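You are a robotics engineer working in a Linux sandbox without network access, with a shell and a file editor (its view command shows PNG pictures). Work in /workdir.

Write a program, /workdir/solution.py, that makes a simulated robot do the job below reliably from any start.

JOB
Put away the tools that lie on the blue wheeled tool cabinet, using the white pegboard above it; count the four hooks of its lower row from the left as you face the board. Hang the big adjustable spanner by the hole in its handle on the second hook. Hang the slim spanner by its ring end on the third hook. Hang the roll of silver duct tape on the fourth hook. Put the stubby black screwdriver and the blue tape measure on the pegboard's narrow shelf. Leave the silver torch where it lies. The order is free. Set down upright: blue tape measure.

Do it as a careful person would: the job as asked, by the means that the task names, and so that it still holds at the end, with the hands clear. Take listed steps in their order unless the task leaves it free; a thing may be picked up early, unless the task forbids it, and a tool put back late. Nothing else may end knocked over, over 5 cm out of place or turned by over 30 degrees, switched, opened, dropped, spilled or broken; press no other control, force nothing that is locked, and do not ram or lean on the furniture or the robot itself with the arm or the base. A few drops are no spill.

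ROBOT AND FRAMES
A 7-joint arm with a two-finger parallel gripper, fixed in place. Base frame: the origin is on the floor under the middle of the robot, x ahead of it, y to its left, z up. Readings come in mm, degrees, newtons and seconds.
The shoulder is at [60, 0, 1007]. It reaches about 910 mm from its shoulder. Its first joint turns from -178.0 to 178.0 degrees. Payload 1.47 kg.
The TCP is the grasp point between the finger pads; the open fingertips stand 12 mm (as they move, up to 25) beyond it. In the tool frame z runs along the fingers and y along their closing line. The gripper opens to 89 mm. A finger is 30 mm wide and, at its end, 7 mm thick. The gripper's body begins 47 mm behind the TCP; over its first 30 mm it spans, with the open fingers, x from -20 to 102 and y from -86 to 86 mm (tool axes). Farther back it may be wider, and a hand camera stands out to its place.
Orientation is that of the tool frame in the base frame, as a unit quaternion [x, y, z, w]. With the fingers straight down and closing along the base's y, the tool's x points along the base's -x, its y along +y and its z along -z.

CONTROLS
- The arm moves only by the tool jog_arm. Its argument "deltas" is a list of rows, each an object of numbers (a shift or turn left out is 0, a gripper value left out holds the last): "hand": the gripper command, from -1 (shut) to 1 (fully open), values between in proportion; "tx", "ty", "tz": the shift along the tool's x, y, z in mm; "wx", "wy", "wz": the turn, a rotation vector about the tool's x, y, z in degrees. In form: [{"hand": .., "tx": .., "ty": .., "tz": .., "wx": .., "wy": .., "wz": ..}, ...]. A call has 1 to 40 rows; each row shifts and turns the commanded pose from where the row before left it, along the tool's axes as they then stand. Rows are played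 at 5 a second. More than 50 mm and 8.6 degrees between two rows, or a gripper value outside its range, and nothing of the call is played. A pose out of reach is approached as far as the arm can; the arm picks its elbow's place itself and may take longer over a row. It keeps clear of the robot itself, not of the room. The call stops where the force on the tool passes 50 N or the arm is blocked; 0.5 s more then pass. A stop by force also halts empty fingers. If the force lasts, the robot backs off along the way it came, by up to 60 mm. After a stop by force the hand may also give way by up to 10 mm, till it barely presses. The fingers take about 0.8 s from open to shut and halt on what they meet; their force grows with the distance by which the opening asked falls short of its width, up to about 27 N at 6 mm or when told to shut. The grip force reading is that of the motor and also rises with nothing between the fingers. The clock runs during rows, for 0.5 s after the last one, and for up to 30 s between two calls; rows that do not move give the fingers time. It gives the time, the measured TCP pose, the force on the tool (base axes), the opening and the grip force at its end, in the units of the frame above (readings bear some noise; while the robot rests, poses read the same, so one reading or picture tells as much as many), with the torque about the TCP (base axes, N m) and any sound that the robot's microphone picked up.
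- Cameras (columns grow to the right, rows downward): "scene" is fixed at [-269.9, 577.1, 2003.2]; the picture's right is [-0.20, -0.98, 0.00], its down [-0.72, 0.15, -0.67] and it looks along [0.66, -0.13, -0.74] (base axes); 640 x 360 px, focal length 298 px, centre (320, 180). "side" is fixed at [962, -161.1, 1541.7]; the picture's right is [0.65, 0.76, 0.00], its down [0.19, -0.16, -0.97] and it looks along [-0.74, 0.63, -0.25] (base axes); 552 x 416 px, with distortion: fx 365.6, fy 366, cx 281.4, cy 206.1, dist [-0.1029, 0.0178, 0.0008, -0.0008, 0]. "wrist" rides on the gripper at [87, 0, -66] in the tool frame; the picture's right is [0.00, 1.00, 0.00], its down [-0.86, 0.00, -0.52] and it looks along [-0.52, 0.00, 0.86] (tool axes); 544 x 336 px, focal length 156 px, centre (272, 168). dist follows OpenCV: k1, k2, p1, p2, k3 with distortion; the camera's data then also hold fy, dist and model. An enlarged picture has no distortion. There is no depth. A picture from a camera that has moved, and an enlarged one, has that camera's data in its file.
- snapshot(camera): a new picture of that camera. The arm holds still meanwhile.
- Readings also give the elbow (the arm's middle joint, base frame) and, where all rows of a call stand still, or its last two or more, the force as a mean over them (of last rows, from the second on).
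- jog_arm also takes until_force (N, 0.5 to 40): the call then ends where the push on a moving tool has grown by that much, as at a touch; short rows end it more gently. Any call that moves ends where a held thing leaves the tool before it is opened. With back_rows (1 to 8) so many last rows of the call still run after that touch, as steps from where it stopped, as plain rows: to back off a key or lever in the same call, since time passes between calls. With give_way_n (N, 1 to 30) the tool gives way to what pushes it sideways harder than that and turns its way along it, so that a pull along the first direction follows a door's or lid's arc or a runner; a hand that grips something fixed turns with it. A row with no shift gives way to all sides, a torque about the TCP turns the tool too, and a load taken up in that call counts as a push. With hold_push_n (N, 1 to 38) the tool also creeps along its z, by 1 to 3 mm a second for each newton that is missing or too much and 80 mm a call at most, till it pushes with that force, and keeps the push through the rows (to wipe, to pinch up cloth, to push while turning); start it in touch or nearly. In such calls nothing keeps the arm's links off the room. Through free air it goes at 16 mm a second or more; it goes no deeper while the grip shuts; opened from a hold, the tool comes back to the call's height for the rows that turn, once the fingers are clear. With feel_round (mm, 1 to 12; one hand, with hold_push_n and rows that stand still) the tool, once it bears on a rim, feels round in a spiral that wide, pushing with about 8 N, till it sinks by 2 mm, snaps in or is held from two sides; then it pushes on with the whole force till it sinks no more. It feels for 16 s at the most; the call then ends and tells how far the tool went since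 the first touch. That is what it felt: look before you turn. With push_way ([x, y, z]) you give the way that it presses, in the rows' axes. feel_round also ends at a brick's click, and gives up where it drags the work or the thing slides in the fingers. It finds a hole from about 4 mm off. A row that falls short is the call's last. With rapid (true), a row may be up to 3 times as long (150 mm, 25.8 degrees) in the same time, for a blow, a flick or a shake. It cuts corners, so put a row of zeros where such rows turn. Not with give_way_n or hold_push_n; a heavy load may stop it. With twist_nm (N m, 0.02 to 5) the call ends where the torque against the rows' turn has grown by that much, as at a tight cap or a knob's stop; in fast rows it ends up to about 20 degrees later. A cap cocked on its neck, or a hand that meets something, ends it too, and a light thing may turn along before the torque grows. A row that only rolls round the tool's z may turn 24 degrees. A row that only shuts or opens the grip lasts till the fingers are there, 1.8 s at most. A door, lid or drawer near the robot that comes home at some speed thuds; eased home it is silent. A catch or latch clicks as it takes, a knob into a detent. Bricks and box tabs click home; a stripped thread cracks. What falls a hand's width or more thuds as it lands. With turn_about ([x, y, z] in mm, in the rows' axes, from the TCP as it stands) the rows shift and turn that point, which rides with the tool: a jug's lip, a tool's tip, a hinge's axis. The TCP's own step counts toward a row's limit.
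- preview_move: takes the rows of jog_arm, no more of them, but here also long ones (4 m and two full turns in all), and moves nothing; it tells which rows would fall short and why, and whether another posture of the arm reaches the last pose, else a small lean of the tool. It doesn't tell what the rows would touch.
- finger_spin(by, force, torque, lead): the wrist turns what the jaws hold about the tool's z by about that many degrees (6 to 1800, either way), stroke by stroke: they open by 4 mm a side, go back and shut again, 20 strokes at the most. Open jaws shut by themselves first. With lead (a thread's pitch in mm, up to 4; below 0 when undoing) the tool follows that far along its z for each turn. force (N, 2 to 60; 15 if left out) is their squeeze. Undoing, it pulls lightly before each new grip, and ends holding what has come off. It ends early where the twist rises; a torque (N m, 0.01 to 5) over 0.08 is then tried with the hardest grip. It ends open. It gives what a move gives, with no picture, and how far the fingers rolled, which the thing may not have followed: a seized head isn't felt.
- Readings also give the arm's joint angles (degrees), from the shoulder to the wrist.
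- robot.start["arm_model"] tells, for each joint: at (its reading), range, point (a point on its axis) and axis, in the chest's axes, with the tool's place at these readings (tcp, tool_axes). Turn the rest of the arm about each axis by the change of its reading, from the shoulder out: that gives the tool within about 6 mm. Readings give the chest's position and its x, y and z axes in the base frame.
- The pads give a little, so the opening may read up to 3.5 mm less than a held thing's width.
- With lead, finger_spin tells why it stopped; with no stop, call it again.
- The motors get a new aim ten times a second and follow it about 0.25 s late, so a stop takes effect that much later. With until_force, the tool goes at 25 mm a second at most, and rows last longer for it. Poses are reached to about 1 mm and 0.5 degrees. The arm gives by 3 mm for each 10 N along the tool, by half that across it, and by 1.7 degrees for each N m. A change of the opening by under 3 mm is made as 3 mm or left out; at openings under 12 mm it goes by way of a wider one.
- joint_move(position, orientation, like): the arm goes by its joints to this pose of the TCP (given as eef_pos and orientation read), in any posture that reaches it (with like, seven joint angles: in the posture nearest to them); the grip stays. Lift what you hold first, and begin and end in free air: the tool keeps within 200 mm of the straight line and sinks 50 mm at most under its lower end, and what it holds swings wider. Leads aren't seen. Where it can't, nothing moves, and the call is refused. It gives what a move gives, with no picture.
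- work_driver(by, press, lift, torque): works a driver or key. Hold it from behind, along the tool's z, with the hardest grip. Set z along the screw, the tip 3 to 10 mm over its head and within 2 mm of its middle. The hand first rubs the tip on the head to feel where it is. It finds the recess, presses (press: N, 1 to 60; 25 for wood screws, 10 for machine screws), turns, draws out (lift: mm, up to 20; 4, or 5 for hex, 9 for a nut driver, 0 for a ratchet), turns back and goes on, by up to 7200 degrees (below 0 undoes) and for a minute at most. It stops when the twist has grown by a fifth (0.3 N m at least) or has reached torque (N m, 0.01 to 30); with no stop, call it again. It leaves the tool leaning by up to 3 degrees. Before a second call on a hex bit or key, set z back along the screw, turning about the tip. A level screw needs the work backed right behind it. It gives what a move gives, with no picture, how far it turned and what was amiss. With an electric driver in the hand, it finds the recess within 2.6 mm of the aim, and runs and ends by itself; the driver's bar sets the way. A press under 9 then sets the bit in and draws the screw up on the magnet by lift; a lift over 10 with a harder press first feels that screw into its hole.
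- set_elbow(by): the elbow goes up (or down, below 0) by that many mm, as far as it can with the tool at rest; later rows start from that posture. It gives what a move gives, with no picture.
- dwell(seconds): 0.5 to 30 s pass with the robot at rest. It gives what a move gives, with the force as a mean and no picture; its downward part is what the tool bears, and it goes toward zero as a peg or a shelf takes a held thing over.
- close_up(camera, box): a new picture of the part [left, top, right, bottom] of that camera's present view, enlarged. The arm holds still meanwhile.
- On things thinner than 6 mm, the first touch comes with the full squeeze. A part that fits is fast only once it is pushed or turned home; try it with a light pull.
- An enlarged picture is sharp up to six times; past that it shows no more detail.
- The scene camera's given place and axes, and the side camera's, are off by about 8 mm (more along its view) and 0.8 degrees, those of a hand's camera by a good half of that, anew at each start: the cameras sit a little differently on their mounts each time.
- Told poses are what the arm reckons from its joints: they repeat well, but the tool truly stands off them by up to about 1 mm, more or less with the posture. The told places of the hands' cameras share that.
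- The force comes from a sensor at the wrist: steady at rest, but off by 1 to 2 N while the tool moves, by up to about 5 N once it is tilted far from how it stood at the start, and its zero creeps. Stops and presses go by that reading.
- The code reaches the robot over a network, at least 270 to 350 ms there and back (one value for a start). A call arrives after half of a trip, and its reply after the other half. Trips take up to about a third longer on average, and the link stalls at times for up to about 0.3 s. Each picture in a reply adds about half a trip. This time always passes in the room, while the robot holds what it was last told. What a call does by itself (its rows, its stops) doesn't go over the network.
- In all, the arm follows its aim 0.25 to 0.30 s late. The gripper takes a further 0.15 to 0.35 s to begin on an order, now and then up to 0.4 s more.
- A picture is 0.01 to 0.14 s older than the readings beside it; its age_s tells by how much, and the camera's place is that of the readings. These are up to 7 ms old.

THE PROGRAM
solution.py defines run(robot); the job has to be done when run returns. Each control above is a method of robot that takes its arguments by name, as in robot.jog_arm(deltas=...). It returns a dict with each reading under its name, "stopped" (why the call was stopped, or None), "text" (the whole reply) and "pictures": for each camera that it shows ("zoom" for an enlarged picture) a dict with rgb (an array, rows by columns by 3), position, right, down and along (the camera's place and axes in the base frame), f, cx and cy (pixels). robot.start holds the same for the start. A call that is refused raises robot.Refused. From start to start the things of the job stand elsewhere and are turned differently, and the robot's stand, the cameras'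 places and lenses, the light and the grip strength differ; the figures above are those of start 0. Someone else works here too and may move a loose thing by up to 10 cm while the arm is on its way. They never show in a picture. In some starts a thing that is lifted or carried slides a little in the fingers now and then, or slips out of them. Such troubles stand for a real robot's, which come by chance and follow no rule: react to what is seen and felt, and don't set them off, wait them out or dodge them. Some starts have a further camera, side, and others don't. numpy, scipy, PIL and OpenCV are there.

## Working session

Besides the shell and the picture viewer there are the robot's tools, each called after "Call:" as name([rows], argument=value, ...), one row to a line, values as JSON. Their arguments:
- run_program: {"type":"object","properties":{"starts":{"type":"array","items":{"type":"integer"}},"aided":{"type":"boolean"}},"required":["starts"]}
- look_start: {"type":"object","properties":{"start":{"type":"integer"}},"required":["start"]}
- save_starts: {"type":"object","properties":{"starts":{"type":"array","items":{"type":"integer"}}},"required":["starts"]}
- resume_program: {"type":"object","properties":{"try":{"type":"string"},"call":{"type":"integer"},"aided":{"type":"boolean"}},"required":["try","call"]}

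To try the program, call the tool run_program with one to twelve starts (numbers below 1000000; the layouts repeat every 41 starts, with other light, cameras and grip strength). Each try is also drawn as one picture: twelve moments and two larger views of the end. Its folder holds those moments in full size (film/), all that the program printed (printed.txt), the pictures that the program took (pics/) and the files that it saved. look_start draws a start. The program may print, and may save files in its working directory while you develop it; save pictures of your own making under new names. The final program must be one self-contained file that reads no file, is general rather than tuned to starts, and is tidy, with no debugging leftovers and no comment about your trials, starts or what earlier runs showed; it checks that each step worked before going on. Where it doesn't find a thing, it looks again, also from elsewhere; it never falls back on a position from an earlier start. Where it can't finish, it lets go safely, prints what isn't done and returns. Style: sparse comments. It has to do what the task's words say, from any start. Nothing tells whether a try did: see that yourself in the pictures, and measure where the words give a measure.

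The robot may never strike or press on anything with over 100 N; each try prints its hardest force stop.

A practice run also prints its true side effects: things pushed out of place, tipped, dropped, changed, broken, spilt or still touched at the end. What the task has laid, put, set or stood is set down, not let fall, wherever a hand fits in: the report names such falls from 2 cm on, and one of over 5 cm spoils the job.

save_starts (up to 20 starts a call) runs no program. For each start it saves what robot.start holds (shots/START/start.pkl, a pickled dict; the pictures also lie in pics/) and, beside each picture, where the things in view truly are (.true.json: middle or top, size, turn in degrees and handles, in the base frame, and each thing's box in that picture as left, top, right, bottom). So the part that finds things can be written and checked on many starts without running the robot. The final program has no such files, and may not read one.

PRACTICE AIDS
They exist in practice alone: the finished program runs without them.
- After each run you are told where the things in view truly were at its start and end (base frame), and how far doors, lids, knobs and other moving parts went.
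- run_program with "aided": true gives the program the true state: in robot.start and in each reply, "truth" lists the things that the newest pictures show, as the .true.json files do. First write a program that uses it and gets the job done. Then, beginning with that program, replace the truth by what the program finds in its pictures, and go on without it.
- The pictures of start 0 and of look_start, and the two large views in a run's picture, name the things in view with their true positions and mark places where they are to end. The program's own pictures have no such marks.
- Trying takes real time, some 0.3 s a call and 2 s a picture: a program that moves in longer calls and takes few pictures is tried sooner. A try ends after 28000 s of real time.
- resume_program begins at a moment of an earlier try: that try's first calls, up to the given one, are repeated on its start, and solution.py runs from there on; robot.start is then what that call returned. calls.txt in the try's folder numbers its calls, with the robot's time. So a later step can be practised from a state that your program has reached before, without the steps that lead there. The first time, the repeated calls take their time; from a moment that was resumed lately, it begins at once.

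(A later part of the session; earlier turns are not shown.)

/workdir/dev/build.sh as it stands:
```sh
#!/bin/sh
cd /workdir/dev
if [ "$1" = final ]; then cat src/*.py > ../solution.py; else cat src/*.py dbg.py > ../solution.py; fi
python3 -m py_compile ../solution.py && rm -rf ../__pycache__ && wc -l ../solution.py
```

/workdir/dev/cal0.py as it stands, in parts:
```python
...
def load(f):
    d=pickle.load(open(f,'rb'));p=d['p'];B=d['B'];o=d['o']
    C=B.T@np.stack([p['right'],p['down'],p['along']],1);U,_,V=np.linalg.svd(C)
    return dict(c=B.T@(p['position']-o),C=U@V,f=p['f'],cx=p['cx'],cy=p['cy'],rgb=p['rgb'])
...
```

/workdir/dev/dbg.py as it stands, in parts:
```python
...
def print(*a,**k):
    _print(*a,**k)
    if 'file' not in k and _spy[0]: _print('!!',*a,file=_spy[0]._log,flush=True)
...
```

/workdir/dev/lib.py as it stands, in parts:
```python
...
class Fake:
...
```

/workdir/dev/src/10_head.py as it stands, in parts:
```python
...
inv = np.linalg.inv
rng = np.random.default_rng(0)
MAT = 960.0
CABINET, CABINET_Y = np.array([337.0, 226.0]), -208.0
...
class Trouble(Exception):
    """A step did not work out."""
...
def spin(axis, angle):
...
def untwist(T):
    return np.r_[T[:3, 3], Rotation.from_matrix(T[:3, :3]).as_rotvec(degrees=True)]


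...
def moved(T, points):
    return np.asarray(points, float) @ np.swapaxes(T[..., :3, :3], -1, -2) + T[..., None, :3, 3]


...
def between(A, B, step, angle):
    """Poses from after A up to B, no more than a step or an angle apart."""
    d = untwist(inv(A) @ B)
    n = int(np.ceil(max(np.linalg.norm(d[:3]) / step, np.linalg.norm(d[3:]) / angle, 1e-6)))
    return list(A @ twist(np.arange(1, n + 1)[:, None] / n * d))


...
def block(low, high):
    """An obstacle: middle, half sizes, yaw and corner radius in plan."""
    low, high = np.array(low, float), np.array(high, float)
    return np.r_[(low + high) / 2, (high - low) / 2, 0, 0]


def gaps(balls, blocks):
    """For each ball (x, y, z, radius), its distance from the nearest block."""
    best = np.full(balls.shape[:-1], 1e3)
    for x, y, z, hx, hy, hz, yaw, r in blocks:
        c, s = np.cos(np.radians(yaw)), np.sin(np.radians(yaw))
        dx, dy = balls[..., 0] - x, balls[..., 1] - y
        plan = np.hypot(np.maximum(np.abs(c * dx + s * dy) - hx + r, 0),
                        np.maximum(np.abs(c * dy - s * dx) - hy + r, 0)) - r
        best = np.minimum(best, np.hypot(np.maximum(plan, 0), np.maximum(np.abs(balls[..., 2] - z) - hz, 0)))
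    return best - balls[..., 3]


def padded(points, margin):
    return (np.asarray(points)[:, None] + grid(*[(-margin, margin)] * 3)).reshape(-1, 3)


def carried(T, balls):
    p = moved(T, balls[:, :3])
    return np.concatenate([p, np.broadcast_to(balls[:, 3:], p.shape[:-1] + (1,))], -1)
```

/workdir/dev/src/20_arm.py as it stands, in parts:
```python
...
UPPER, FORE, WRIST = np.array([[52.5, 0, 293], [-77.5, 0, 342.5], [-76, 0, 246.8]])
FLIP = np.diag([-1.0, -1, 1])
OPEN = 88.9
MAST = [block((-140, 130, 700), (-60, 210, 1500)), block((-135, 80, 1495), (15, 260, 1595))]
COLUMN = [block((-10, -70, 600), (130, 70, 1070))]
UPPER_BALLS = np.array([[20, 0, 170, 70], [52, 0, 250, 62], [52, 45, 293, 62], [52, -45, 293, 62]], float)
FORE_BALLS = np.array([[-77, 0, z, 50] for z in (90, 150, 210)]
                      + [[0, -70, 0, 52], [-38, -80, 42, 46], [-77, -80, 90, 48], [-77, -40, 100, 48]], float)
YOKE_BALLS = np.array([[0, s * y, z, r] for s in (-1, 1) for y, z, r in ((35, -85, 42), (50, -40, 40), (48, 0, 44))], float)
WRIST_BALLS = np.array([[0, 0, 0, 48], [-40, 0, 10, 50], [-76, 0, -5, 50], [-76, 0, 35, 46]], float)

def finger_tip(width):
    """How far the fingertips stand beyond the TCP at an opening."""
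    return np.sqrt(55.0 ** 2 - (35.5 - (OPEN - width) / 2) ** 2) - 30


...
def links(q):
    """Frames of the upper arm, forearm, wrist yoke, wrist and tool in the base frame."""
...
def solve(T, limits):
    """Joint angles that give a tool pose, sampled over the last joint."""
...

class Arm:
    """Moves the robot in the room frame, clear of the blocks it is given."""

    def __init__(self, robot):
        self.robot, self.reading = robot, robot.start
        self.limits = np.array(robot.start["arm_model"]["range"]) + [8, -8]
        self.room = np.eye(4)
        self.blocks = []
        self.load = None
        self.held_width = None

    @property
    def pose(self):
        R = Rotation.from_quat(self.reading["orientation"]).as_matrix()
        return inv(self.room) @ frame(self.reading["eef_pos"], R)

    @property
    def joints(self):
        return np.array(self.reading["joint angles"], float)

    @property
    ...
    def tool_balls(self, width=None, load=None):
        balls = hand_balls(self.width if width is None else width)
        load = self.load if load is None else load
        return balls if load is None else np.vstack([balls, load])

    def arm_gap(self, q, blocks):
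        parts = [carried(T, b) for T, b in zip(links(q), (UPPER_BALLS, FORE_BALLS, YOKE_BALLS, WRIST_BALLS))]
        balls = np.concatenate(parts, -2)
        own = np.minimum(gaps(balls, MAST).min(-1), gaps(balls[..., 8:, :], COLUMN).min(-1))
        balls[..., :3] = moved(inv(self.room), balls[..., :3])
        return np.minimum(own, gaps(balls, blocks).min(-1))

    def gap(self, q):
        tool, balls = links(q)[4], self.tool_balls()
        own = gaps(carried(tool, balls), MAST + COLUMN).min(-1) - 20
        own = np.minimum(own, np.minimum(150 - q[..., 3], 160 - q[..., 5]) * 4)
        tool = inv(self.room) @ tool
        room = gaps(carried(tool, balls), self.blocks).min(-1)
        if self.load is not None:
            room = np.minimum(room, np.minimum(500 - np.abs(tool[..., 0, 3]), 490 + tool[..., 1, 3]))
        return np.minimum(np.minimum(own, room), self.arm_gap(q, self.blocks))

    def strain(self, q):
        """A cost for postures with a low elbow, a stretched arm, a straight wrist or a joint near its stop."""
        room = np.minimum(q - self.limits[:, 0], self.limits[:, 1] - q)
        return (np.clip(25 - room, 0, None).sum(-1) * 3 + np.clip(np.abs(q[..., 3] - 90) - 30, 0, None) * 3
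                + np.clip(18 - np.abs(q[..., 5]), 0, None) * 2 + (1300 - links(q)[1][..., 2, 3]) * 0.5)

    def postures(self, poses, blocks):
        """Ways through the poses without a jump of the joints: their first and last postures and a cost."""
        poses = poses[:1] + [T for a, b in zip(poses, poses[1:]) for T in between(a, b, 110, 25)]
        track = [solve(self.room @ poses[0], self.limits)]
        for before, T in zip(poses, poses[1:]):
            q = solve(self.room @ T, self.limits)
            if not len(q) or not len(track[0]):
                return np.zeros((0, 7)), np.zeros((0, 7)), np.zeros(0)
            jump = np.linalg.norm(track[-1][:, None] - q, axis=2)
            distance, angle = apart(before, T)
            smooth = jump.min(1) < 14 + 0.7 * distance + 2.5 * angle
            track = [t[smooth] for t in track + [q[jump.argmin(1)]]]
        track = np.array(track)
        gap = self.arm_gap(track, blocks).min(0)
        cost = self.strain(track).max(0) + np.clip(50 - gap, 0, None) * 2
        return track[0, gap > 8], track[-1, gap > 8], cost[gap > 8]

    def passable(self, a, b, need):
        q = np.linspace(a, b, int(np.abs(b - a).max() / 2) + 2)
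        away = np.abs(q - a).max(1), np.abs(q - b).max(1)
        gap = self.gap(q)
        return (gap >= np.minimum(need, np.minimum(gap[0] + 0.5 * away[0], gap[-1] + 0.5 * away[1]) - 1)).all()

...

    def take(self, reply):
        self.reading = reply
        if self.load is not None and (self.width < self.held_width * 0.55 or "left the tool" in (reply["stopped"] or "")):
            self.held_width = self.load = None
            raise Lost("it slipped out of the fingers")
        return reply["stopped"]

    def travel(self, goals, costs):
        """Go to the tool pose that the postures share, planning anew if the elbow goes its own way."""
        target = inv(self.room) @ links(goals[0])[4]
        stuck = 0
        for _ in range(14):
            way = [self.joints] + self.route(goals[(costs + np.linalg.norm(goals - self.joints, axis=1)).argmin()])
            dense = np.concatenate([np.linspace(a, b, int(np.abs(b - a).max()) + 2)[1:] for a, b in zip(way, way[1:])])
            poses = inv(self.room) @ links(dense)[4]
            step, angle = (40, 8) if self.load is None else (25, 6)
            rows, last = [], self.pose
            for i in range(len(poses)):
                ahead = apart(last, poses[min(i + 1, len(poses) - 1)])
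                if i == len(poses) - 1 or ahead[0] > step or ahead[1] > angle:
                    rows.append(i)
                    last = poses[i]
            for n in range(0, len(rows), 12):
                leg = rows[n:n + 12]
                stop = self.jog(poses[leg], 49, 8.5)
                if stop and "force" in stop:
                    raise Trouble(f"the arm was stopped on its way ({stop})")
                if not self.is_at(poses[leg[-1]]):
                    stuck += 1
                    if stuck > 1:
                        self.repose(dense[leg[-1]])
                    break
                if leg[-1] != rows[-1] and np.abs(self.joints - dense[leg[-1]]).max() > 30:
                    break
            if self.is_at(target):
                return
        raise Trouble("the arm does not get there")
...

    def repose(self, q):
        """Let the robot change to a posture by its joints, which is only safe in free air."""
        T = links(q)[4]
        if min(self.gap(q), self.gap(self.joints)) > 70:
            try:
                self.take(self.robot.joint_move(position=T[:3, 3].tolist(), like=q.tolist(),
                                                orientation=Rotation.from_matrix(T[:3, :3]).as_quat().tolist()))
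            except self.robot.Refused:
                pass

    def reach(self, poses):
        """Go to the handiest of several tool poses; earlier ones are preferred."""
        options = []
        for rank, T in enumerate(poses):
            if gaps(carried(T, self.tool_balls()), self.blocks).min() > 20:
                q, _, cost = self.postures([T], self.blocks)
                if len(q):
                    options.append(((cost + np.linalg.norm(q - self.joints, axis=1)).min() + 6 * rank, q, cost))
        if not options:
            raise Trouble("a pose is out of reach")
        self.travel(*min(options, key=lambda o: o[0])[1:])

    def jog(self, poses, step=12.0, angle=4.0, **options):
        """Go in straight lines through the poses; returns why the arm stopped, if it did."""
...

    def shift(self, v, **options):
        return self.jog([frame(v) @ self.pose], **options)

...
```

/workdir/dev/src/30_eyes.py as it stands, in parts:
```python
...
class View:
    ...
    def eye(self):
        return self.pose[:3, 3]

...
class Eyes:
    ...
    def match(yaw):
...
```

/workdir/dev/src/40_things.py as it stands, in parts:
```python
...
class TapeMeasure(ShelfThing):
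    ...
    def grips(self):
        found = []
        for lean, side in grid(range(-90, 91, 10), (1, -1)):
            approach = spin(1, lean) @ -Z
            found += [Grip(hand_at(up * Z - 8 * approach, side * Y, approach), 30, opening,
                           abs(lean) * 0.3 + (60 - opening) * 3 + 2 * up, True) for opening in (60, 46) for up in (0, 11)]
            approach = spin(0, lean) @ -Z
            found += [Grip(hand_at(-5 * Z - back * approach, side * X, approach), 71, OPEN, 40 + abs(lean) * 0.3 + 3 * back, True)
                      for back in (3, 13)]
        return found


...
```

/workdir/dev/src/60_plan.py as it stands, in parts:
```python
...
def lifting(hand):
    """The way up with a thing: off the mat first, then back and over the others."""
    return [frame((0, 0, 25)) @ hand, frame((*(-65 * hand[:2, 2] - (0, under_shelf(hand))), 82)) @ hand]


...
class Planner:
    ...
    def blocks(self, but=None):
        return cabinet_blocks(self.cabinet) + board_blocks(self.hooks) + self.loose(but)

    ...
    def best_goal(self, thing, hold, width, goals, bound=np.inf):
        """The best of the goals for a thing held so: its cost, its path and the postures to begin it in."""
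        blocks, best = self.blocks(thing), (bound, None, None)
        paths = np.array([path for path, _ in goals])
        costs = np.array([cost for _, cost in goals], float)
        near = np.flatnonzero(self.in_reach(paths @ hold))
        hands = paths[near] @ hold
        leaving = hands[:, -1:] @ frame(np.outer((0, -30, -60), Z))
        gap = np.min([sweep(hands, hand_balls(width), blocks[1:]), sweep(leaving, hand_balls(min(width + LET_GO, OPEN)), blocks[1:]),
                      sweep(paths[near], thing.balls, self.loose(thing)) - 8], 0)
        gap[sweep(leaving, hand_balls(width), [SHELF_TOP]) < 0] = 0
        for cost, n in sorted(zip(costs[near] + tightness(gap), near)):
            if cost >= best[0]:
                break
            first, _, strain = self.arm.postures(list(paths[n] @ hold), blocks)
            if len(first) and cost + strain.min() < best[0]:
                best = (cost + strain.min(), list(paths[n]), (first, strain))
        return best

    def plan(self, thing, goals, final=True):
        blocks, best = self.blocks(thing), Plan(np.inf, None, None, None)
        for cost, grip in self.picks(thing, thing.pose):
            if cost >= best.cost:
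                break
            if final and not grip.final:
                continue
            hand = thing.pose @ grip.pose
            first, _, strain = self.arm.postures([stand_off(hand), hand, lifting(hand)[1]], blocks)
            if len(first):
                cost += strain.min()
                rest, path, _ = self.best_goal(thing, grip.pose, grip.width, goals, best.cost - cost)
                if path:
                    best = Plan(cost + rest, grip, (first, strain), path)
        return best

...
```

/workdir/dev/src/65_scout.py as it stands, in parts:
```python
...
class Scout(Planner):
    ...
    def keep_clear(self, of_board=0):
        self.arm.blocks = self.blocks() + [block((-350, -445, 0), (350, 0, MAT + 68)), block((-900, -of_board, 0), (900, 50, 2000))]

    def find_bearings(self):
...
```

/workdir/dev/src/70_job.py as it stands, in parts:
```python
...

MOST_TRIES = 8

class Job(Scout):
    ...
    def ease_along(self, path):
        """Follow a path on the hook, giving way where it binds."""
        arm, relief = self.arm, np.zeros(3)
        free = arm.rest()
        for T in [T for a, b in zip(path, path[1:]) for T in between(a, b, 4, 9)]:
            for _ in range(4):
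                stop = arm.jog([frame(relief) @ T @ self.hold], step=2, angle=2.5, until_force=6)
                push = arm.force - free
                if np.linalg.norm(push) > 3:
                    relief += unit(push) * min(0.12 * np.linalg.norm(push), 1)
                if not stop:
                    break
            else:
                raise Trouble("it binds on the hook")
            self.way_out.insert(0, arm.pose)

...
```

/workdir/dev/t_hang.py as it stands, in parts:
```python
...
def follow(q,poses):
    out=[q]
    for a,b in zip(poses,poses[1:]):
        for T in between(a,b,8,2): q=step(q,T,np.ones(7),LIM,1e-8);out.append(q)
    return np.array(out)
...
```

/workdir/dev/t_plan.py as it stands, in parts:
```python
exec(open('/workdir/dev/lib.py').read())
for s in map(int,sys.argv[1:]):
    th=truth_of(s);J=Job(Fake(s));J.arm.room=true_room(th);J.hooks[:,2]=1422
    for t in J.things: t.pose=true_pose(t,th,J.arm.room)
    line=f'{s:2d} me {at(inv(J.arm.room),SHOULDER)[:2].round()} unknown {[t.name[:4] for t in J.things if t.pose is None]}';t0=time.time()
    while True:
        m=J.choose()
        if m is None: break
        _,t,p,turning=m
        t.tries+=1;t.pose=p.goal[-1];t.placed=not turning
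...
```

```bash
cd /workdir/dev; cp -r src src_017; python3 - <<'EOF'
p='/workdir/dev/src/20_arm.py';s=open(p).read()
a=s.index('class Arm:');b=s.index('    @property\n    def pose')
s=s[:a]+'''def follow(q, poses, stops):
    """The postures along tool poses, as the robot turns its joints as little as it can."""
    track = []
    for T in np.repeat(poses, 2, 0):
        upper, fore, yoke, wrist, tool = links(q)
        shafts = np.stack([0 * q[..., :3] + Z, spin(2, q[..., 0])[..., 1], upper[..., :3, 2], fore[..., :3, 1],
                           yoke[..., :3, 2], wrist[..., :3, 1], tool[..., :3, 2]], -2)
        levers = tool[..., None, :3, 3] - np.stack([upper, upper, upper, fore, yoke, wrist, tool], -3)[..., :3, 3]
        effect = np.concatenate([np.cross(shafts, levers) / 300, shafts], -1)
        miss = np.concatenate([(T - tool)[..., :3, 3] / 300, np.cross(tool[..., :3, :3], T[:3, :3], axis=-2).sum(-1) / 2], -1)
        for _ in range(2):
            step = np.degrees(effect @ np.linalg.solve(np.swapaxes(effect, -1, -2) @ effect + 1e-4 * np.eye(6), miss[..., None]))[..., 0]
            effect = effect * np.where(step > 0, q < stops[:, 1], q > stops[:, 0])[..., None]
        q = np.clip(q + step / np.maximum(np.abs(step).max(-1, keepdims=True) / 20, 1), *stops.T)
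        track.append(q)
    return np.array(track[1::2])


def arm_balls(q):
    return np.concatenate([carried(T, b) for T, b in zip(links(q), (UPPER_BALLS, FORE_BALLS, YOKE_BALLS, WRIST_BALLS))], -2)


def own_gap(q):
    balls = arm_balls(q)
    return np.minimum(gaps(balls, MAST).min(-1), gaps(balls[..., len(UPPER_BALLS) + len(FORE_BALLS):, :], COLUMN).min(-1))


class Arm:
    """Moves the robot in the room frame, clear of the blocks, and on long ways also of the fences."""

    def __init__(self, robot):
        self.robot, self.reading = robot, robot.start
        self.stops = np.array(robot.start["arm_model"]["range"], float)
        self.limits = self.stops + [8, -8]
        self.room = np.eye(4)
        self.blocks, self.fences = [], []
        self.load = None
        self.held_width = None

'''+s[b:]
a=s.index('    def arm_gap');b=s.index('    def take')
s=s[:a]+'''    def arm_gap(self, q, blocks):
        balls = arm_balls(q)
        balls[..., :3] = moved(inv(self.room), balls[..., :3])
        return gaps(balls, blocks).min(-1)

    def margins(self, q):
        """How far postures keep from the robot itself, the blocks and the fences, and a load from the cabinet's edge."""
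        tool, balls = links(q)[4], self.tool_balls()
        own = np.min([own_gap(q), gaps(carried(tool, balls), MAST + COLUMN).min(-1) - 20,
                      4 * (150 - q[..., 3]), 4 * (160 - q[..., 5])], 0)
        tool = inv(self.room) @ tool
        room = [np.minimum(gaps(carried(tool, balls), b).min(-1), self.arm_gap(q, b)) for b in (self.blocks, self.fences)]
        edge = np.minimum(CABINET[0] - np.abs(tool[..., 0, 3]), tool[..., 1, 3] - CABINET_Y + CABINET[1])
        return np.stack([own, *room, edge + 1e3 * (self.load is None)], -1)

    def strain(self, q):
        """A cost for postures with a low elbow, a stretched arm, a straight wrist or a joint near its stop."""
        room = np.minimum(q - self.limits[:, 0], self.limits[:, 1] - q)
        return (np.clip(25 - room, 0, None).sum(-1) * 3 + np.clip(np.abs(q[..., 3] - 90) - 30, 0, None) * 3
                + np.clip(18 - np.abs(q[..., 5]), 0, None) * 2 + (1300 - links(q)[1][..., 2, 3]) * 0.5)

    def postures(self, poses, blocks):
        """Postures to begin a way through the poses in, and their costs, which take in those of the postures near by."""
        poses = self.room @ np.array(poses[:1] + [T for a, b in zip(poses, poses[1:]) for T in between(a, b, 30, 5)])
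        q = solve(poses[0], self.limits)
        q = q[np.unique(np.round(q / 25), axis=0, return_index=True)[1]]
        q = q[np.minimum(own_gap(q), self.arm_gap(q, blocks)) > 8]
        track = follow(q, poses, self.stops)
        gap = np.minimum(own_gap(track), self.arm_gap(track, blocks)).min(0)
        miss = (np.abs(links(track)[4] - poses[:, None]) * (100, 100, 100, 1)).max((0, 2, 3))
        good = (gap > 8) & (miss < 3)
        cost = self.strain(track).max(0) + np.clip(50 - gap, 0, None) * 2 + 200 * ~good
        weight = np.exp(-((q[good, None] - q) ** 2).sum(2) / 40 ** 2)
        return q[good], weight @ cost / weight.sum(1)

    def route(self, goal):
        """Postures that lead to the goal, by growing a tree from each end."""
        ends = np.array([self.joints, goal])
        slack, need = self.margins(ends) - 1, np.full(4, 25.0)

        def advance(a, b):
            q = np.linspace(a, b, int(np.abs(b - a).max() / 2) + 2)
            floor = (slack + 0.5 * np.abs(q[:, None] - ends).max(2, keepdims=True)).min(1)
            bad = (self.margins(q) < np.minimum(floor, need)).any(1)
            return q[int(0.8 * bad.argmax())] if bad.any() else b

        trees = [[ends[0]]], [[ends[1]]]
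        for n in range(600):
            need[3] = 25 - max(n - 200, 0) / 2
            aim = np.clip(ends[0] + rng.random() * (goal - ends[0]) + rng.normal(0, 15 + n / 8, 7), *self.limits.T) if n else goal
            for tree in trees if n % 2 else trees[::-1]:
                path = min(tree, key=lambda p: np.linalg.norm(p[-1] - aim))
                tree.append(path + [advance(path[-1], aim)])
                met, aim = tree[-1][-1] is aim, tree[-1][-1]
            if met:
                return shortened(trees[0][-1] + trees[1][-1][-2::-1], lambda a, b: advance(a, b) is b)
        raise Trouble("no clear way for the arm")

'''+s[b:]
s=s.replace('''def arm_balls(q):''','''def shortened(path, passable):
    for _ in range(80):
        if len(path) == 2:
            break
        i = rng.integers(1, len(path) - 1)
        q = path[i] + rng.random(7) * 0.6 * ((path[i - 1] + path[i + 1]) / 2 - path[i])
        if passable(path[i - 1], path[i + 1]):
            del path[i]
        elif passable(path[i - 1], q) and passable(q, path[i + 1]):
            path[i] = q
    return path


def arm_balls(q):''')
s=s.replace("way = [self.joints] + self.route(","way = self.route(")
s=s.replace('''                    raise Trouble(f"the arm was stopped on its way ({stop})")
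''','''                    raise Trouble(f"the arm was stopped on its way ({stop})")
                self.raise_elbow(dense[leg[-1]])
''')
s=s.replace('''    def repose(self, q):''','''    def raise_elbow(self, q):
        """Bring the elbow up to where a posture has it, if the wrist has room to swing."""
        rise = links(q)[1][2, 3] - self.reading["elbow"][2]
        if rise > 40 and gaps(carried(self.pose, WRIST_SWING), self.blocks).min() > 0:
            self.take(self.robot.set_elbow(by=float(rise)))

    def repose(self, q):''')
s=s.replace("if min(self.gap(q), self.gap(self.joints)) > 70:","if self.margins(np.array([q, self.joints]))[:, :3].min() > 70:")
s=s.replace('''            if gaps(carried(T, self.tool_balls()), self.blocks).min() > 20:
                q, _, cost = self.postures([T], self.blocks)
''','''            if gaps(carried(T, self.tool_balls()), self.blocks + self.fences).min() > 20:
                q, cost = self.postures([T], self.blocks + self.fences)
''')
a=s.index('    def jog');b=s.index('    def shift')
s=s[:a]+'''    def jog(self, poses, step=12.0, angle=4.0, keep=5.0, **options):
        """Go in straight lines through the poses while the arm keeps clear; returns why it stopped, if it did."""
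        path = [self.pose]
        for T in poses:
            path += between(path[-1], T, step, angle)
        while len(path) > 1:
            gap = self.arm_gap(follow(self.joints, self.room @ np.array(path[:41]), self.stops), self.blocks)
            count = np.logical_and.accumulate(gap[1:] > min(keep, gap[0] - 1)).sum()
            if not count:
                return CRAMPED
            rows = [dict(zip(ROW_KEYS, untwist(inv(a) @ b).tolist())) for a, b in zip(path[:count], path[1:])]
            stop = self.take(self.robot.jog_arm(deltas=rows, **options))
            if stop:
                return stop
            path = path[count:]
        return None

'''+s[b:]
s=s.replace("OPEN = 88.9\n",'OPEN = 88.9\nROW_KEYS = ("tx", "ty", "tz", "wx", "wy", "wz")\nCRAMPED = "no room for the arm"\n')
s=s.replace("\n\n\ndef finger_tip","\nWRIST_SWING = np.array([[0, 0, -WRIST[2], 140]])\n\n\ndef finger_tip")
open(p,'w').write(s)

p='/workdir/dev/src/60_plan.py';s=open(p).read()
s=s.replace("first, _, strain =","first, strain =")
open(p,'w').write(s)
p='/workdir/dev/src/65_scout.py';s=open(p).read()
s=s.replace("self.arm.blocks = self.blocks() + [block((-350, -445, 0), (350, 0, MAT + 68)), block((-900, -of_board, 0), (900, 50, 2000))]",
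"self.arm.blocks = self.blocks()\n        self.arm.fences = [block((-350, -445, 0), (350, 0, MAT + 68)), block((-900, -of_board, 0), (900, 50, 2000))]")
open(p,'w').write(s)
EOF
cat > t_ik3.py <<'EOF'
exec(open('/workdir/dev/lib.py').read())
import re
LIM=np.array(Fake(0).start['arm_model']['range'],float)
seqs=[]
for run in sorted(glob.glob('/workdir/runs/01[5-7]*')):
    cur=[]
    for l in open(run+'/spy.txt'):
        m=re.match(r'(\d+) (\S+) (\S+) (.*)-> ([\d.]+) \[.*?\] (\[.*?\]) F',l)
        if not m: continue
        if m.group(2).startswith(('ease_along','rest<ease','thread','shift<thread','shift<lower','set_width<let','back_out<let')) and 'leant' not in l and (cur or 'thread' in l): cur.append(np.array(eval(m.group(6)),float))
        else:
            if len(cur)>8: seqs.append((os.path.basename(run),m.group(1),np.array(cur)))
            cur=[]
for st in ((30,5),(6,2)):
    out=[];t0=time.time()
    for r,n,Q in seqs:
        P=links(Q[:-1])[4];poses=np.array([P[0]]+[T for a,b in zip(P,P[1:]) for T in between(a,b,*st)])
        tr=follow(Q[0],poses,LIM);out.append((int(np.abs(tr[-1]-Q[-2]).max()),round(float((np.abs(links(tr)[4]-poses)*(100,100,100,1)).max()),1)))
    print(st,out,time.time()-t0)
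EOF
python3 t_ik3.py
```

```text
(30, 5) [(3, 0.1), (73, 28.5), (5, 0.1), (5, 23.0), (14, 5.6), (6, 4.3), (1, 0.4), (1, 0.1), (0, 0.0), (1, 0.2), (0, 0.6), (0, 0.4), (0, 0.0), (8, 0.1), (2, 0.1), (15, 10.9), (3, 0.1), (163, 19.7), (1, 0.1), (2, 0.1), (28, 2.6), (0, 0.0), (1, 9.7)] 0.5406093597412109
(6, 2) [(2, 0.0), (3, 0.4), (4, 0.0), (2, 0.4), (14, 0.1), (5, 0.2), (0, 0.0), (1, 0.0), (0, 0.0), (1, 0.0), (0, 0.0), (0, 0.0), (0, 0.0), (3, 0.0), (1, 0.0), (12, 2.8), (2, 0.0), (0, 9.1), (2, 0.0), (0, 0.0), (28, 0.5), (0, 0.0), (0, 0.8)] 1.0452711582183838
```

```bash
cd /workdir/dev; python3 - <<'EOF'
p='/workdir/dev/src/20_arm.py';s=open(p).read()
s=s.replace("for T in between(a, b, 30, 5)])","for T in between(a, b, 30, 3)])")
s=s.replace('''        miss = (np.abs(links(track)[4] - poses[:, None]) * (100, 100, 100, 1)).max((0, 2, 3))
        good = (gap > 8) & (miss < 3)
''','''        miss = (np.abs(links(track)[4] - poses[:, None]) * (100, 100, 100, 1)).max((2, 3))
        good = (gap > 8) & (miss.max(0) < 10) & (miss[-1] < 2)
''')
open(p,'w').write(s)
p='/workdir/dev/src/40_things.py';s=open(p).read()
s=s.replace("71, OPEN, 40 + abs(lean) * 0.3 + 3 * back, True)\n                      for back in (3, 13)]","71, OPEN,\n                           110 + 60 * (abs(lean) < 40) + 3 * back, True) for back in (3, 13)]")
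open(p,'w').write(s)
p='/workdir/dev/src/70_job.py';s=open(p).read()
s=s.replace("MOST_TRIES = 8","MOST_TRIES = 12")
s=s.replace('''        """Follow a path on the hook, giving way where it binds."""''','''        """Follow a path on the hook, giving way where it binds; the last few degrees may be left to the spanner."""''')
s=s.replace('''step=2, angle=2.5, until_force=6)
''','''step=2, angle=2.5, keep=35, until_force=6)
                if stop == CRAMPED and T[2, 0] < -0.9:
                    return
''')
open(p,'w').write(s)
EOF
(timeout 570 python3 t_plan.py 0 1 2 3 4 5 6 7 8 9 10 11 12 13 14 15 16 17 18 19 > /tmp/a.txt 2>&1 &  timeout 570 python3 t_plan.py 20 21 22 23 24 25 26 27 28 29 30 31 32 33 34 35 36 37 38 39 > /tmp/b.txt 2>&1; wait); cat /tmp/a.txt /tmp/b.txt | cut -c1-200
```

```text
 0 me [ 192. -783.] unknown ['torc'] | scre 319@12,127 | tape 322@205,-90 | duct 140 | adju 219 | TURN slim 183 | slim 166 LEFT [] 74s
 1 me [ 192. -834.] unknown ['torc'] | scre 432@23,-53 | tape 404@205,0 | duct 238 | adju 163 | TURN slim 212 | slim 140 LEFT [] 54s
 2 me [  92. -733.] unknown ['torc'] | scre 216@-20,-32 | tape 217@-205,-170 | duct 135 | adju 155 | slim 208 LEFT [] 19s
 3 me [ -92. -733.] unknown ['torc'] | scre 212@20,-148 | tape 230@-205,180 | duct 284 | adju 87 | slim 130 LEFT [] 15s
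 4 me [ 107. -733.] unknown ['torc'] | scre 242@-20,-32 | tape 267@-205,10 | duct 109 | adju 81 | slim 100 LEFT [] 20s
 5 me [ -92. -733.] unknown ['torc'] | scre 227@20,-148 | tape 301@-205,-170 | duct 195 | adju 95 | TURN slim 102 | slim 136 LEFT [] 63s
 6 me [  50. -816.] unknown ['torc'] | scre 372@12,127 | tape 326@-205,110 | duct 169 | adju 117 | TURN slim 149 | slim 145 LEFT [] 111s
 7 me [ 150. -716.] unknown [] | scre 271@-20,-32 | tape 251@-205,130 | duct 101 | adju 133 | slim 130 LEFT [] 27s
 8 me [ 142. -783.] unknown ['torc'] | scre 318@-16,-42 | tape 250@-205,-60 | duct 291 | TURN adju 133 | adju 144 | slim 136 LEFT [] 65s
 9 me [ 150. -716.] unknown [] | scre 276@-20,-32 | tape 183@-205,-50 | duct 218 | adju 72 | slim 132 LEFT [] 17s
10 me [  50. -716.] unknown [] | scre 308@12,127 | duct 142 | tape 214@-205,0 | adju 97 | slim 149 LEFT [] 59s
11 me [   7. -733.] unknown ['torc'] | scre 235@12,127 | TURN tape 273 | tape 174@-205,-70 | duct 107 | adju 47 | slim 154 LEFT [] 45s
20 me [  42. -783.] unknown ['torc'] | scre 276@12,127 | tape 218@-205,110 | duct 277 | adju 144 | slim 166 LEFT [] 17s
21 me [ 208. -733.] unknown ['torc'] | scre 295@-20,-32 | tape 234@-205,-50 | duct 113 | adju 179 | slim 83 LEFT [] 14s
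22 me [  -7. -733.] unknown ['torc'] | scre 217@-12,53 | tape 159@-205,-50 | duct 96 | adju 82 | slim 143 LEFT [] 23s
23 me [ 142. -783.] unknown ['torc'] | scre 277@12,127 | tape 314@205,-170 | duct 177 | adju 151 | slim 142 LEFT [] 32s
24 me [ 142. -783.] unknown ['torc'] | scre 285@12,127 | tape 282@-205,-60 | duct 315 | adju 156 | slim 135 LEFT [] 24s
25 me [  50. -816.] unknown ['torc'] | TURN scre 244 | scre 408@12,127 | tape 260@-205,-70 | duct 288 | adju 103 | slim 245 LEFT [] 36s
26 me [ 150. -816.] unknown ['torc'] | scre 329@12,127 | TURN tape 165 | tape 285@205,-90 | duct 261 | adju 148 | TURN slim 197 | slim 159 LEFT [] 97s
27 me [ 150. -716.] unknown [] | scre 211@-20,-32 | tape 328@-205,10 | duct 89 | adju 78 | slim 205 LEFT [] 25s
28 me [ 243. -783.] unknown ['torc'] | scre 291@14,132 | tape 285@205,180 | duct 214 | adju 185 | slim 170 LEFT [] 23s
29 me [ 150. -816.] unknown ['torc'] | scre 329@-12,-53 | tape 366@205,0 | duct 116 | adju 145 | slim 157 LEFT [] 47s
30 me [  42. -783.] unknown ['torc'] | scre 434@12,127 | tape 176@-205,-50 | duct 116 | adju 171 | slim 168 LEFT [] 55s
31 me [ 208. -733.] unknown ['torc'] | scre 236@12,127 | tape 240@-205,-50 | duct 226 | adju 88 | slim 84 LEFT [] 15s
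32 me [ 208. -733.] unknown ['torc'] | scre 226@-20,-32 | tape 194@-205,130 | duct 113 | adju 75 | slim 172 LEFT [] 17s
33 me [  92. -733.] unknown ['torc'] | scre 244@-20,-32 | tape 225@-205,130 | duct 104 | adju 147 | slim 194 LEFT [] 26s
34 me [   7. -733.] unknown ['torc'] | scre 232@12,127 | tape 277@-205,180 | duct 188 | adju 96 | slim 128 LEFT [] 18s
35 me [ 100. -716.] unknown ['torc'] | scre 209@12,127 | tape 257@-205,10 | duct 186 | adju 69 | slim 109 LEFT [] 17s
36 me [ 142. -783.] unknown ['torc'] | scre 326@-16,-42 | tape 281@-205,120 | duct 215 | adju 136 | slim 134 LEFT [] 33s
37 me [ 107. -733.] unknown ['torc'] | scre 224@-20,-32 | tape 183@-205,-50 | duct 101 | adju 57 | slim 127 LEFT [] 25s
38 me [  92. -733.] unknown ['torc'] | scre 242@12,127 | tape 205@-205,-50 | duct 247 | adju 160 | slim 183 LEFT [] 22s
```

```bash
cd /workdir/dev; python3 - <<'EOF'
p='/workdir/dev/src/20_arm.py';s=open(p).read()
a=s.index('    def postures');b=s.index('    def route')
s=s[:a]+'''    def handy_postures(self, T, blocks):
        q = solve(T, self.limits)
        q = q[np.unique(np.round(q / 25), axis=0, return_index=True)[1]]
        q = q[np.minimum(own_gap(q), self.arm_gap(q, blocks)) > 8]
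        return q[np.argsort(self.strain(q))[:60]]

    def postures(self, poses, blocks, bound=1e4):
        """Postures to begin a way through the poses in, and their costs, which take in those of the postures near by."""
        poses = self.room @ np.array(poses[:1] + [T for a, b in zip(poses, poses[1:]) for T in between(a, b, 30, 3)])
        for T in (poses[-1], poses[0]):
            q = self.handy_postures(T, blocks)
            if not len(q) or self.strain(q[0]) > bound:
                return q[:0], np.zeros(0)
        track = follow(q, poses, self.stops)
        miss = (np.abs(links(track)[4] - poses[:, None]) * (100, 100, 100, 1)).max((2, 3))
        track = track[::-2]
        gap = np.minimum(own_gap(track), self.arm_gap(track, blocks)).min(0)
        good = (gap > 8) & (miss.max(0) < 10) & (miss[-1] < 2)
        cost = self.strain(track).max(0) + np.clip(50 - gap, 0, None) * 2 + 200 * ~good
        weight = np.exp(-((q[good, None] - q) ** 2).sum(2) / 40 ** 2)
        return q[good], weight @ cost / weight.sum(1)

'''+s[b:]
open(p,'w').write(s)
p='/workdir/dev/src/60_plan.py';s=open(p).read()
s=s.replace("self.arm.postures(list(paths[n] @ hold), blocks)","self.arm.postures(list(paths[n] @ hold), blocks, best[0] - cost)")
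s=s.replace("lifting(hand)[1]], blocks)","lifting(hand)[1]], blocks, best.cost - cost)")
open(p,'w').write(s)
EOF
cat > t_prof.py <<'EOF'
import cProfile,pstats,sys
sys.argv=['x','6']
cProfile.run(open('/workdir/dev/t_plan.py').read(),'/tmp/p.out')
pstats.Stats('/tmp/p.out').sort_stats('cumtime').print_stats(22)
EOF
python3 t_prof.py | cut -c1-170 | grep -v "^$"
```

```text
 6 me [  50. -816.] unknown ['torc'] | scre 372@12,127 | tape 326@-205,110 | duct 157 | adju 109 | TURN slim 148 | slim 140 LEFT [] 74s
Sun Dec 27 18:00:10 2026    /tmp/p.out
         12034309 function calls (12016339 primitive calls) in 74.695 seconds
   Ordered by: cumulative time
   List reduced from 2626 to 22 due to restriction <22>
   ncalls  tottime  percall  cumtime  percall filename:lineno(function)
    533/1    0.062    0.000   74.699   74.699 {built-in method builtins.exec}
        7    0.003    0.000   73.674   10.525 <string>:1545(choose)
        6    0.004    0.001   73.671   12.279 <string>:1225(next_move)
       12    0.051    0.004   72.947    6.079 <string>:1209(plan)
      669    0.403    0.001   40.754    0.061 <string>:1190(best_goal)
    14408   39.013    0.003   39.179    0.003 <string>:128(gaps)
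     1651    0.293    0.000   37.068    0.022 <string>:325(postures)
     5036    0.784    0.000   29.914    0.006 <string>:1138(sweep)
     2397    0.206    0.000   15.259    0.006 <string>:319(handy_postures)
     3124    0.101    0.000   12.741    0.004 <string>:298(arm_gap)
      727    2.840    0.004   11.040    0.015 <string>:224(follow)
    23699    2.214    0.000    6.837    0.000 <string>:182(links)
       12    0.082    0.007    4.189    0.349 <string>:1165(picks)
     6248    0.163    0.000    3.934    0.001 <string>:255(arm_balls)
     3124    0.044    0.000    3.528    0.001 <string>:259(own_gap)
     2397    1.275    0.001    3.520    0.001 <string>:194(solve)
    32016    0.856    0.000    3.229    0.000 <string>:144(carried)
   209953    2.857    0.000    3.207    0.000 <string>:59(spin)
   168795    1.273    0.000    2.757    0.000 <string>:52(frame)
     1362    0.028    0.000    2.495    0.002 <string>:1155(loose)
     5448    0.279    0.000    2.467    0.000 <string>:795(blocks)
```

```bash
cd /workdir/dev; python3 - <<'EOF'
p='/workdir/dev/src/10_head.py';s=open(p).read()
a=s.index('def gaps');b=s.index('def padded')
s=s[:a]+'''def gaps(balls, blocks):
    """For each ball (x, y, z, radius), its distance from the nearest block."""
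    bx, by, bz, radius = np.moveaxis(balls, -1, 0).astype(np.float32, order="C")
    best = np.full_like(bx, 1e6)
    for x, y, z, hx, hy, hz, yaw, r in np.array(blocks, np.float32):
        c, s = np.cos(np.radians(yaw)), np.sin(np.radians(yaw))
        dx, dy = (c * (bx - x) + s * (by - y), c * (by - y) - s * (bx - x)) if yaw else (bx - x, by - y)
        plan = np.maximum(np.abs(dx) - (hx - r), 0) ** 2 + np.maximum(np.abs(dy) - (hy - r), 0) ** 2
        if r:
            plan = np.maximum(np.sqrt(plan) - r, 0) ** 2
        best = np.minimum(best, plan + np.maximum(np.abs(bz - z) - hz, 0) ** 2)
    return np.sqrt(best) - radius


'''+s[b:]
open(p,'w').write(s)
EOF
python3 t_prof.py | cut -c1-170 | grep -v "^$" | head -16
cat > t_route.py <<'EOF'
exec(open('/workdir/dev/lib.py').read())
import re
# replays each carry (lift -> presentation) and each other travel of logged runs through the route planner
for run in sorted(sum([glob.glob(f'/workdir/runs/{r}*') for r in sys.argv[1].split(',')],[])):
    L=pickle.load(open(run+'/log.pkl','rb'));calls={}
    for l in open(run+'/spy.txt'):
        m=re.match(r'(\d+) (\S+) .*-> [\d.]+ \[.*?\] (\[.*?\]) F .* w ([\d.]+)',l)
        if m: calls[int(m.group(1))]=(m.group(2),np.array(eval(m.group(3)),float),float(m.group(4)))
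    out=[];ks=sorted(calls)
    for k in ks:
        if calls[k][0]!='pick<put_away' or not calls.get(k+1,[''])[0].startswith('travel<present'): continue
        e=k+1
        while calls.get(e+1,[''])[0].startswith('travel<present'): e+=1
        vs=[v for v in L['views'] if v['call']==e+1 and 'check_hold' in v['where'][1]]
        if not vs: continue
        v=vs[0];J=Job(Fake(0));A=J.arm;A.room=v['room'];J.hooks=v['hooks'];J.cabinet=v['cabinet']
        for t in J.things: t.pose,t.placed=v['things'][t.name]
        t=[t for t in J.things if t.name==v['where'][0]][0];J.keep_clear()
        A.reading=dict(A.reading,width=calls[k][2]);A.reading['joint angles']=calls[k][1];A.load=carried(inv(v['hold']),t.balls)
        t0=time.time()
        try:
            way=A.route(calls[e][1]);d=np.concatenate([np.linspace(a,b,30) for a,b in zip(way,way[1:])]);mg=A.margins(d)
            out.append(f"{t.name[:4]} n{len(way)} x{sum(np.linalg.norm(b-a) for a,b in zip(way,way[1:]))/np.linalg.norm(way[0]-way[-1]):.2f} e{mg[:,3].min():.0f} {time.time()-t0:.1f}s")
        except Trouble: out.append(f"{t.name[:4]} FAIL {A.margins(np.array([calls[k][1],calls[e][1]])).round().tolist()}")
    print(os.path.basename(run),' | '.join(out),flush=True)
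EOF
python3 t_route.py 015,016,017
```

```text
 6 me [  50. -816.] unknown ['torc'] | scre 372@12,127 | tape 326@-205,110 | duct 157 | adju 109 | TURN slim 148 | slim 140 LEFT [] 48s
Sun Dec 27 18:01:15 2026    /tmp/p.out
         12394510 function calls (12376540 primitive calls) in 49.058 seconds
   Ordered by: cumulative time
   List reduced from 2628 to 22 due to restriction <22>
   ncalls  tottime  percall  cumtime  percall filename:lineno(function)
    533/1    0.068    0.000   49.062   49.062 {built-in method builtins.exec}
        7    0.002    0.000   48.140    6.877 <string>:1547(choose)
        6    0.003    0.000   48.138    8.023 <string>:1227(next_move)
       12    0.048    0.004   47.326    3.944 <string>:1211(plan)
     1651    0.291    0.000   32.206    0.020 <string>:327(postures)
      669    0.322    0.000   19.337    0.029 <string>:1192(best_goal)
     2397    0.206    0.000   12.571    0.005 <string>:321(handy_postures)
    14408   10.885    0.001   12.179    0.001 <string>:128(gaps)
      727    3.184    0.004   12.069    0.017 <string>:226(follow)
     5036    0.645    0.000    9.050    0.002 <string>:1140(sweep)
015_start2 
016_start1 scre n4 x1.04 e185 0.7s | scre n3 x1.00 e68 0.5s | tape n5 x1.13 e167 2.9s | tape n3 x1.01 e108 1.0s | duct n6 x1.32 e-39 3.7s | adju n2 x1.00 e95 0.0s | slim n3 x1.00 e104 0.9s | slim n2 x1.00 e114 0.0s
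016_start3 scre n4 x1.00 e25 1.2s | tape n3 x1.24 e63 0.6s | duct n5 x1.36 e-32 1.4s | adju n2 x1.00 e124 0.0s | slim n3 x1.00 e85 0.9s
016_start4 scre n3 x1.01 e157 1.1s | tape n3 x1.00 e125 0.6s | duct n4 x1.25 e-32 3.0s | adju n2 x1.00 e115 0.0s | slim n2 x1.00 e113 0.0s
016_start5 scre n3 x1.00 e63 1.1s | tape n5 x1.50 e27 0.9s | duct n4 x1.09 e-29 1.8s | adju n3 x1.01 e116 0.9s | adju n2 x1.00 e124 0.0s | slim n2 x1.00 e141 0.0s
017_start11 scre n3 x1.04 e129 1.2s | tape n5 x1.02 e58 1.6s | tape n3 x1.01 e137 1.1s | duct n5 x1.13 e-34 2.5s | adju n2 x1.00 e78 0.0s | slim n2 x1.00 e65 0.0s | slim n2 x1.00 e100 0.0s
017_start13 scre n2 x1.00 e30 0.0s | tape n5 x1.02 e114 1.0s | duct n5 x1.28 e-19 4.5s | adju n3 x1.00 e81 0.5s | slim n2 x1.00 e98 0.0s
017_start23 scre n4 x1.10 e68 1.2s | tape n3 x1.01 e131 0.8s | duct n4 x1.05 e-24 1.8s | adju n3 x1.00 e79 0.9s | slim n2 x1.00 e97 0.0s
017_start6 scre n3 x1.00 e170 0.8s | scre n4 x1.02 e109 0.9s | tape n7 x1.05 e54 1.4s | duct n4 x1.10 e-21 1.8s | adju n2 x1.00 e81 0.0s | slim n4 x1.02 e127 0.7s | slim n2 x1.00 e99 0.0s
017_start7 scre n3 x1.01 e34 1.1s | tape n3 x1.02 e89 1.1s | duct n4 x1.16 e-34 1.6s | adju n2 x1.00 e79 0.0s | slim n2 x1.00 e101 0.0s
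017_start8 scre n3 x1.00 e24 1.0s | tape n3 x1.01 e143 1.1s | duct n6 x1.50 e-31 3.9s | adju n2 x1.00 e78 0.0s | slim n2 x1.00 e98 0.0s
```

```bash
cd /workdir/dev; ./build.sh
```

```text
1696 ../solution.py
```

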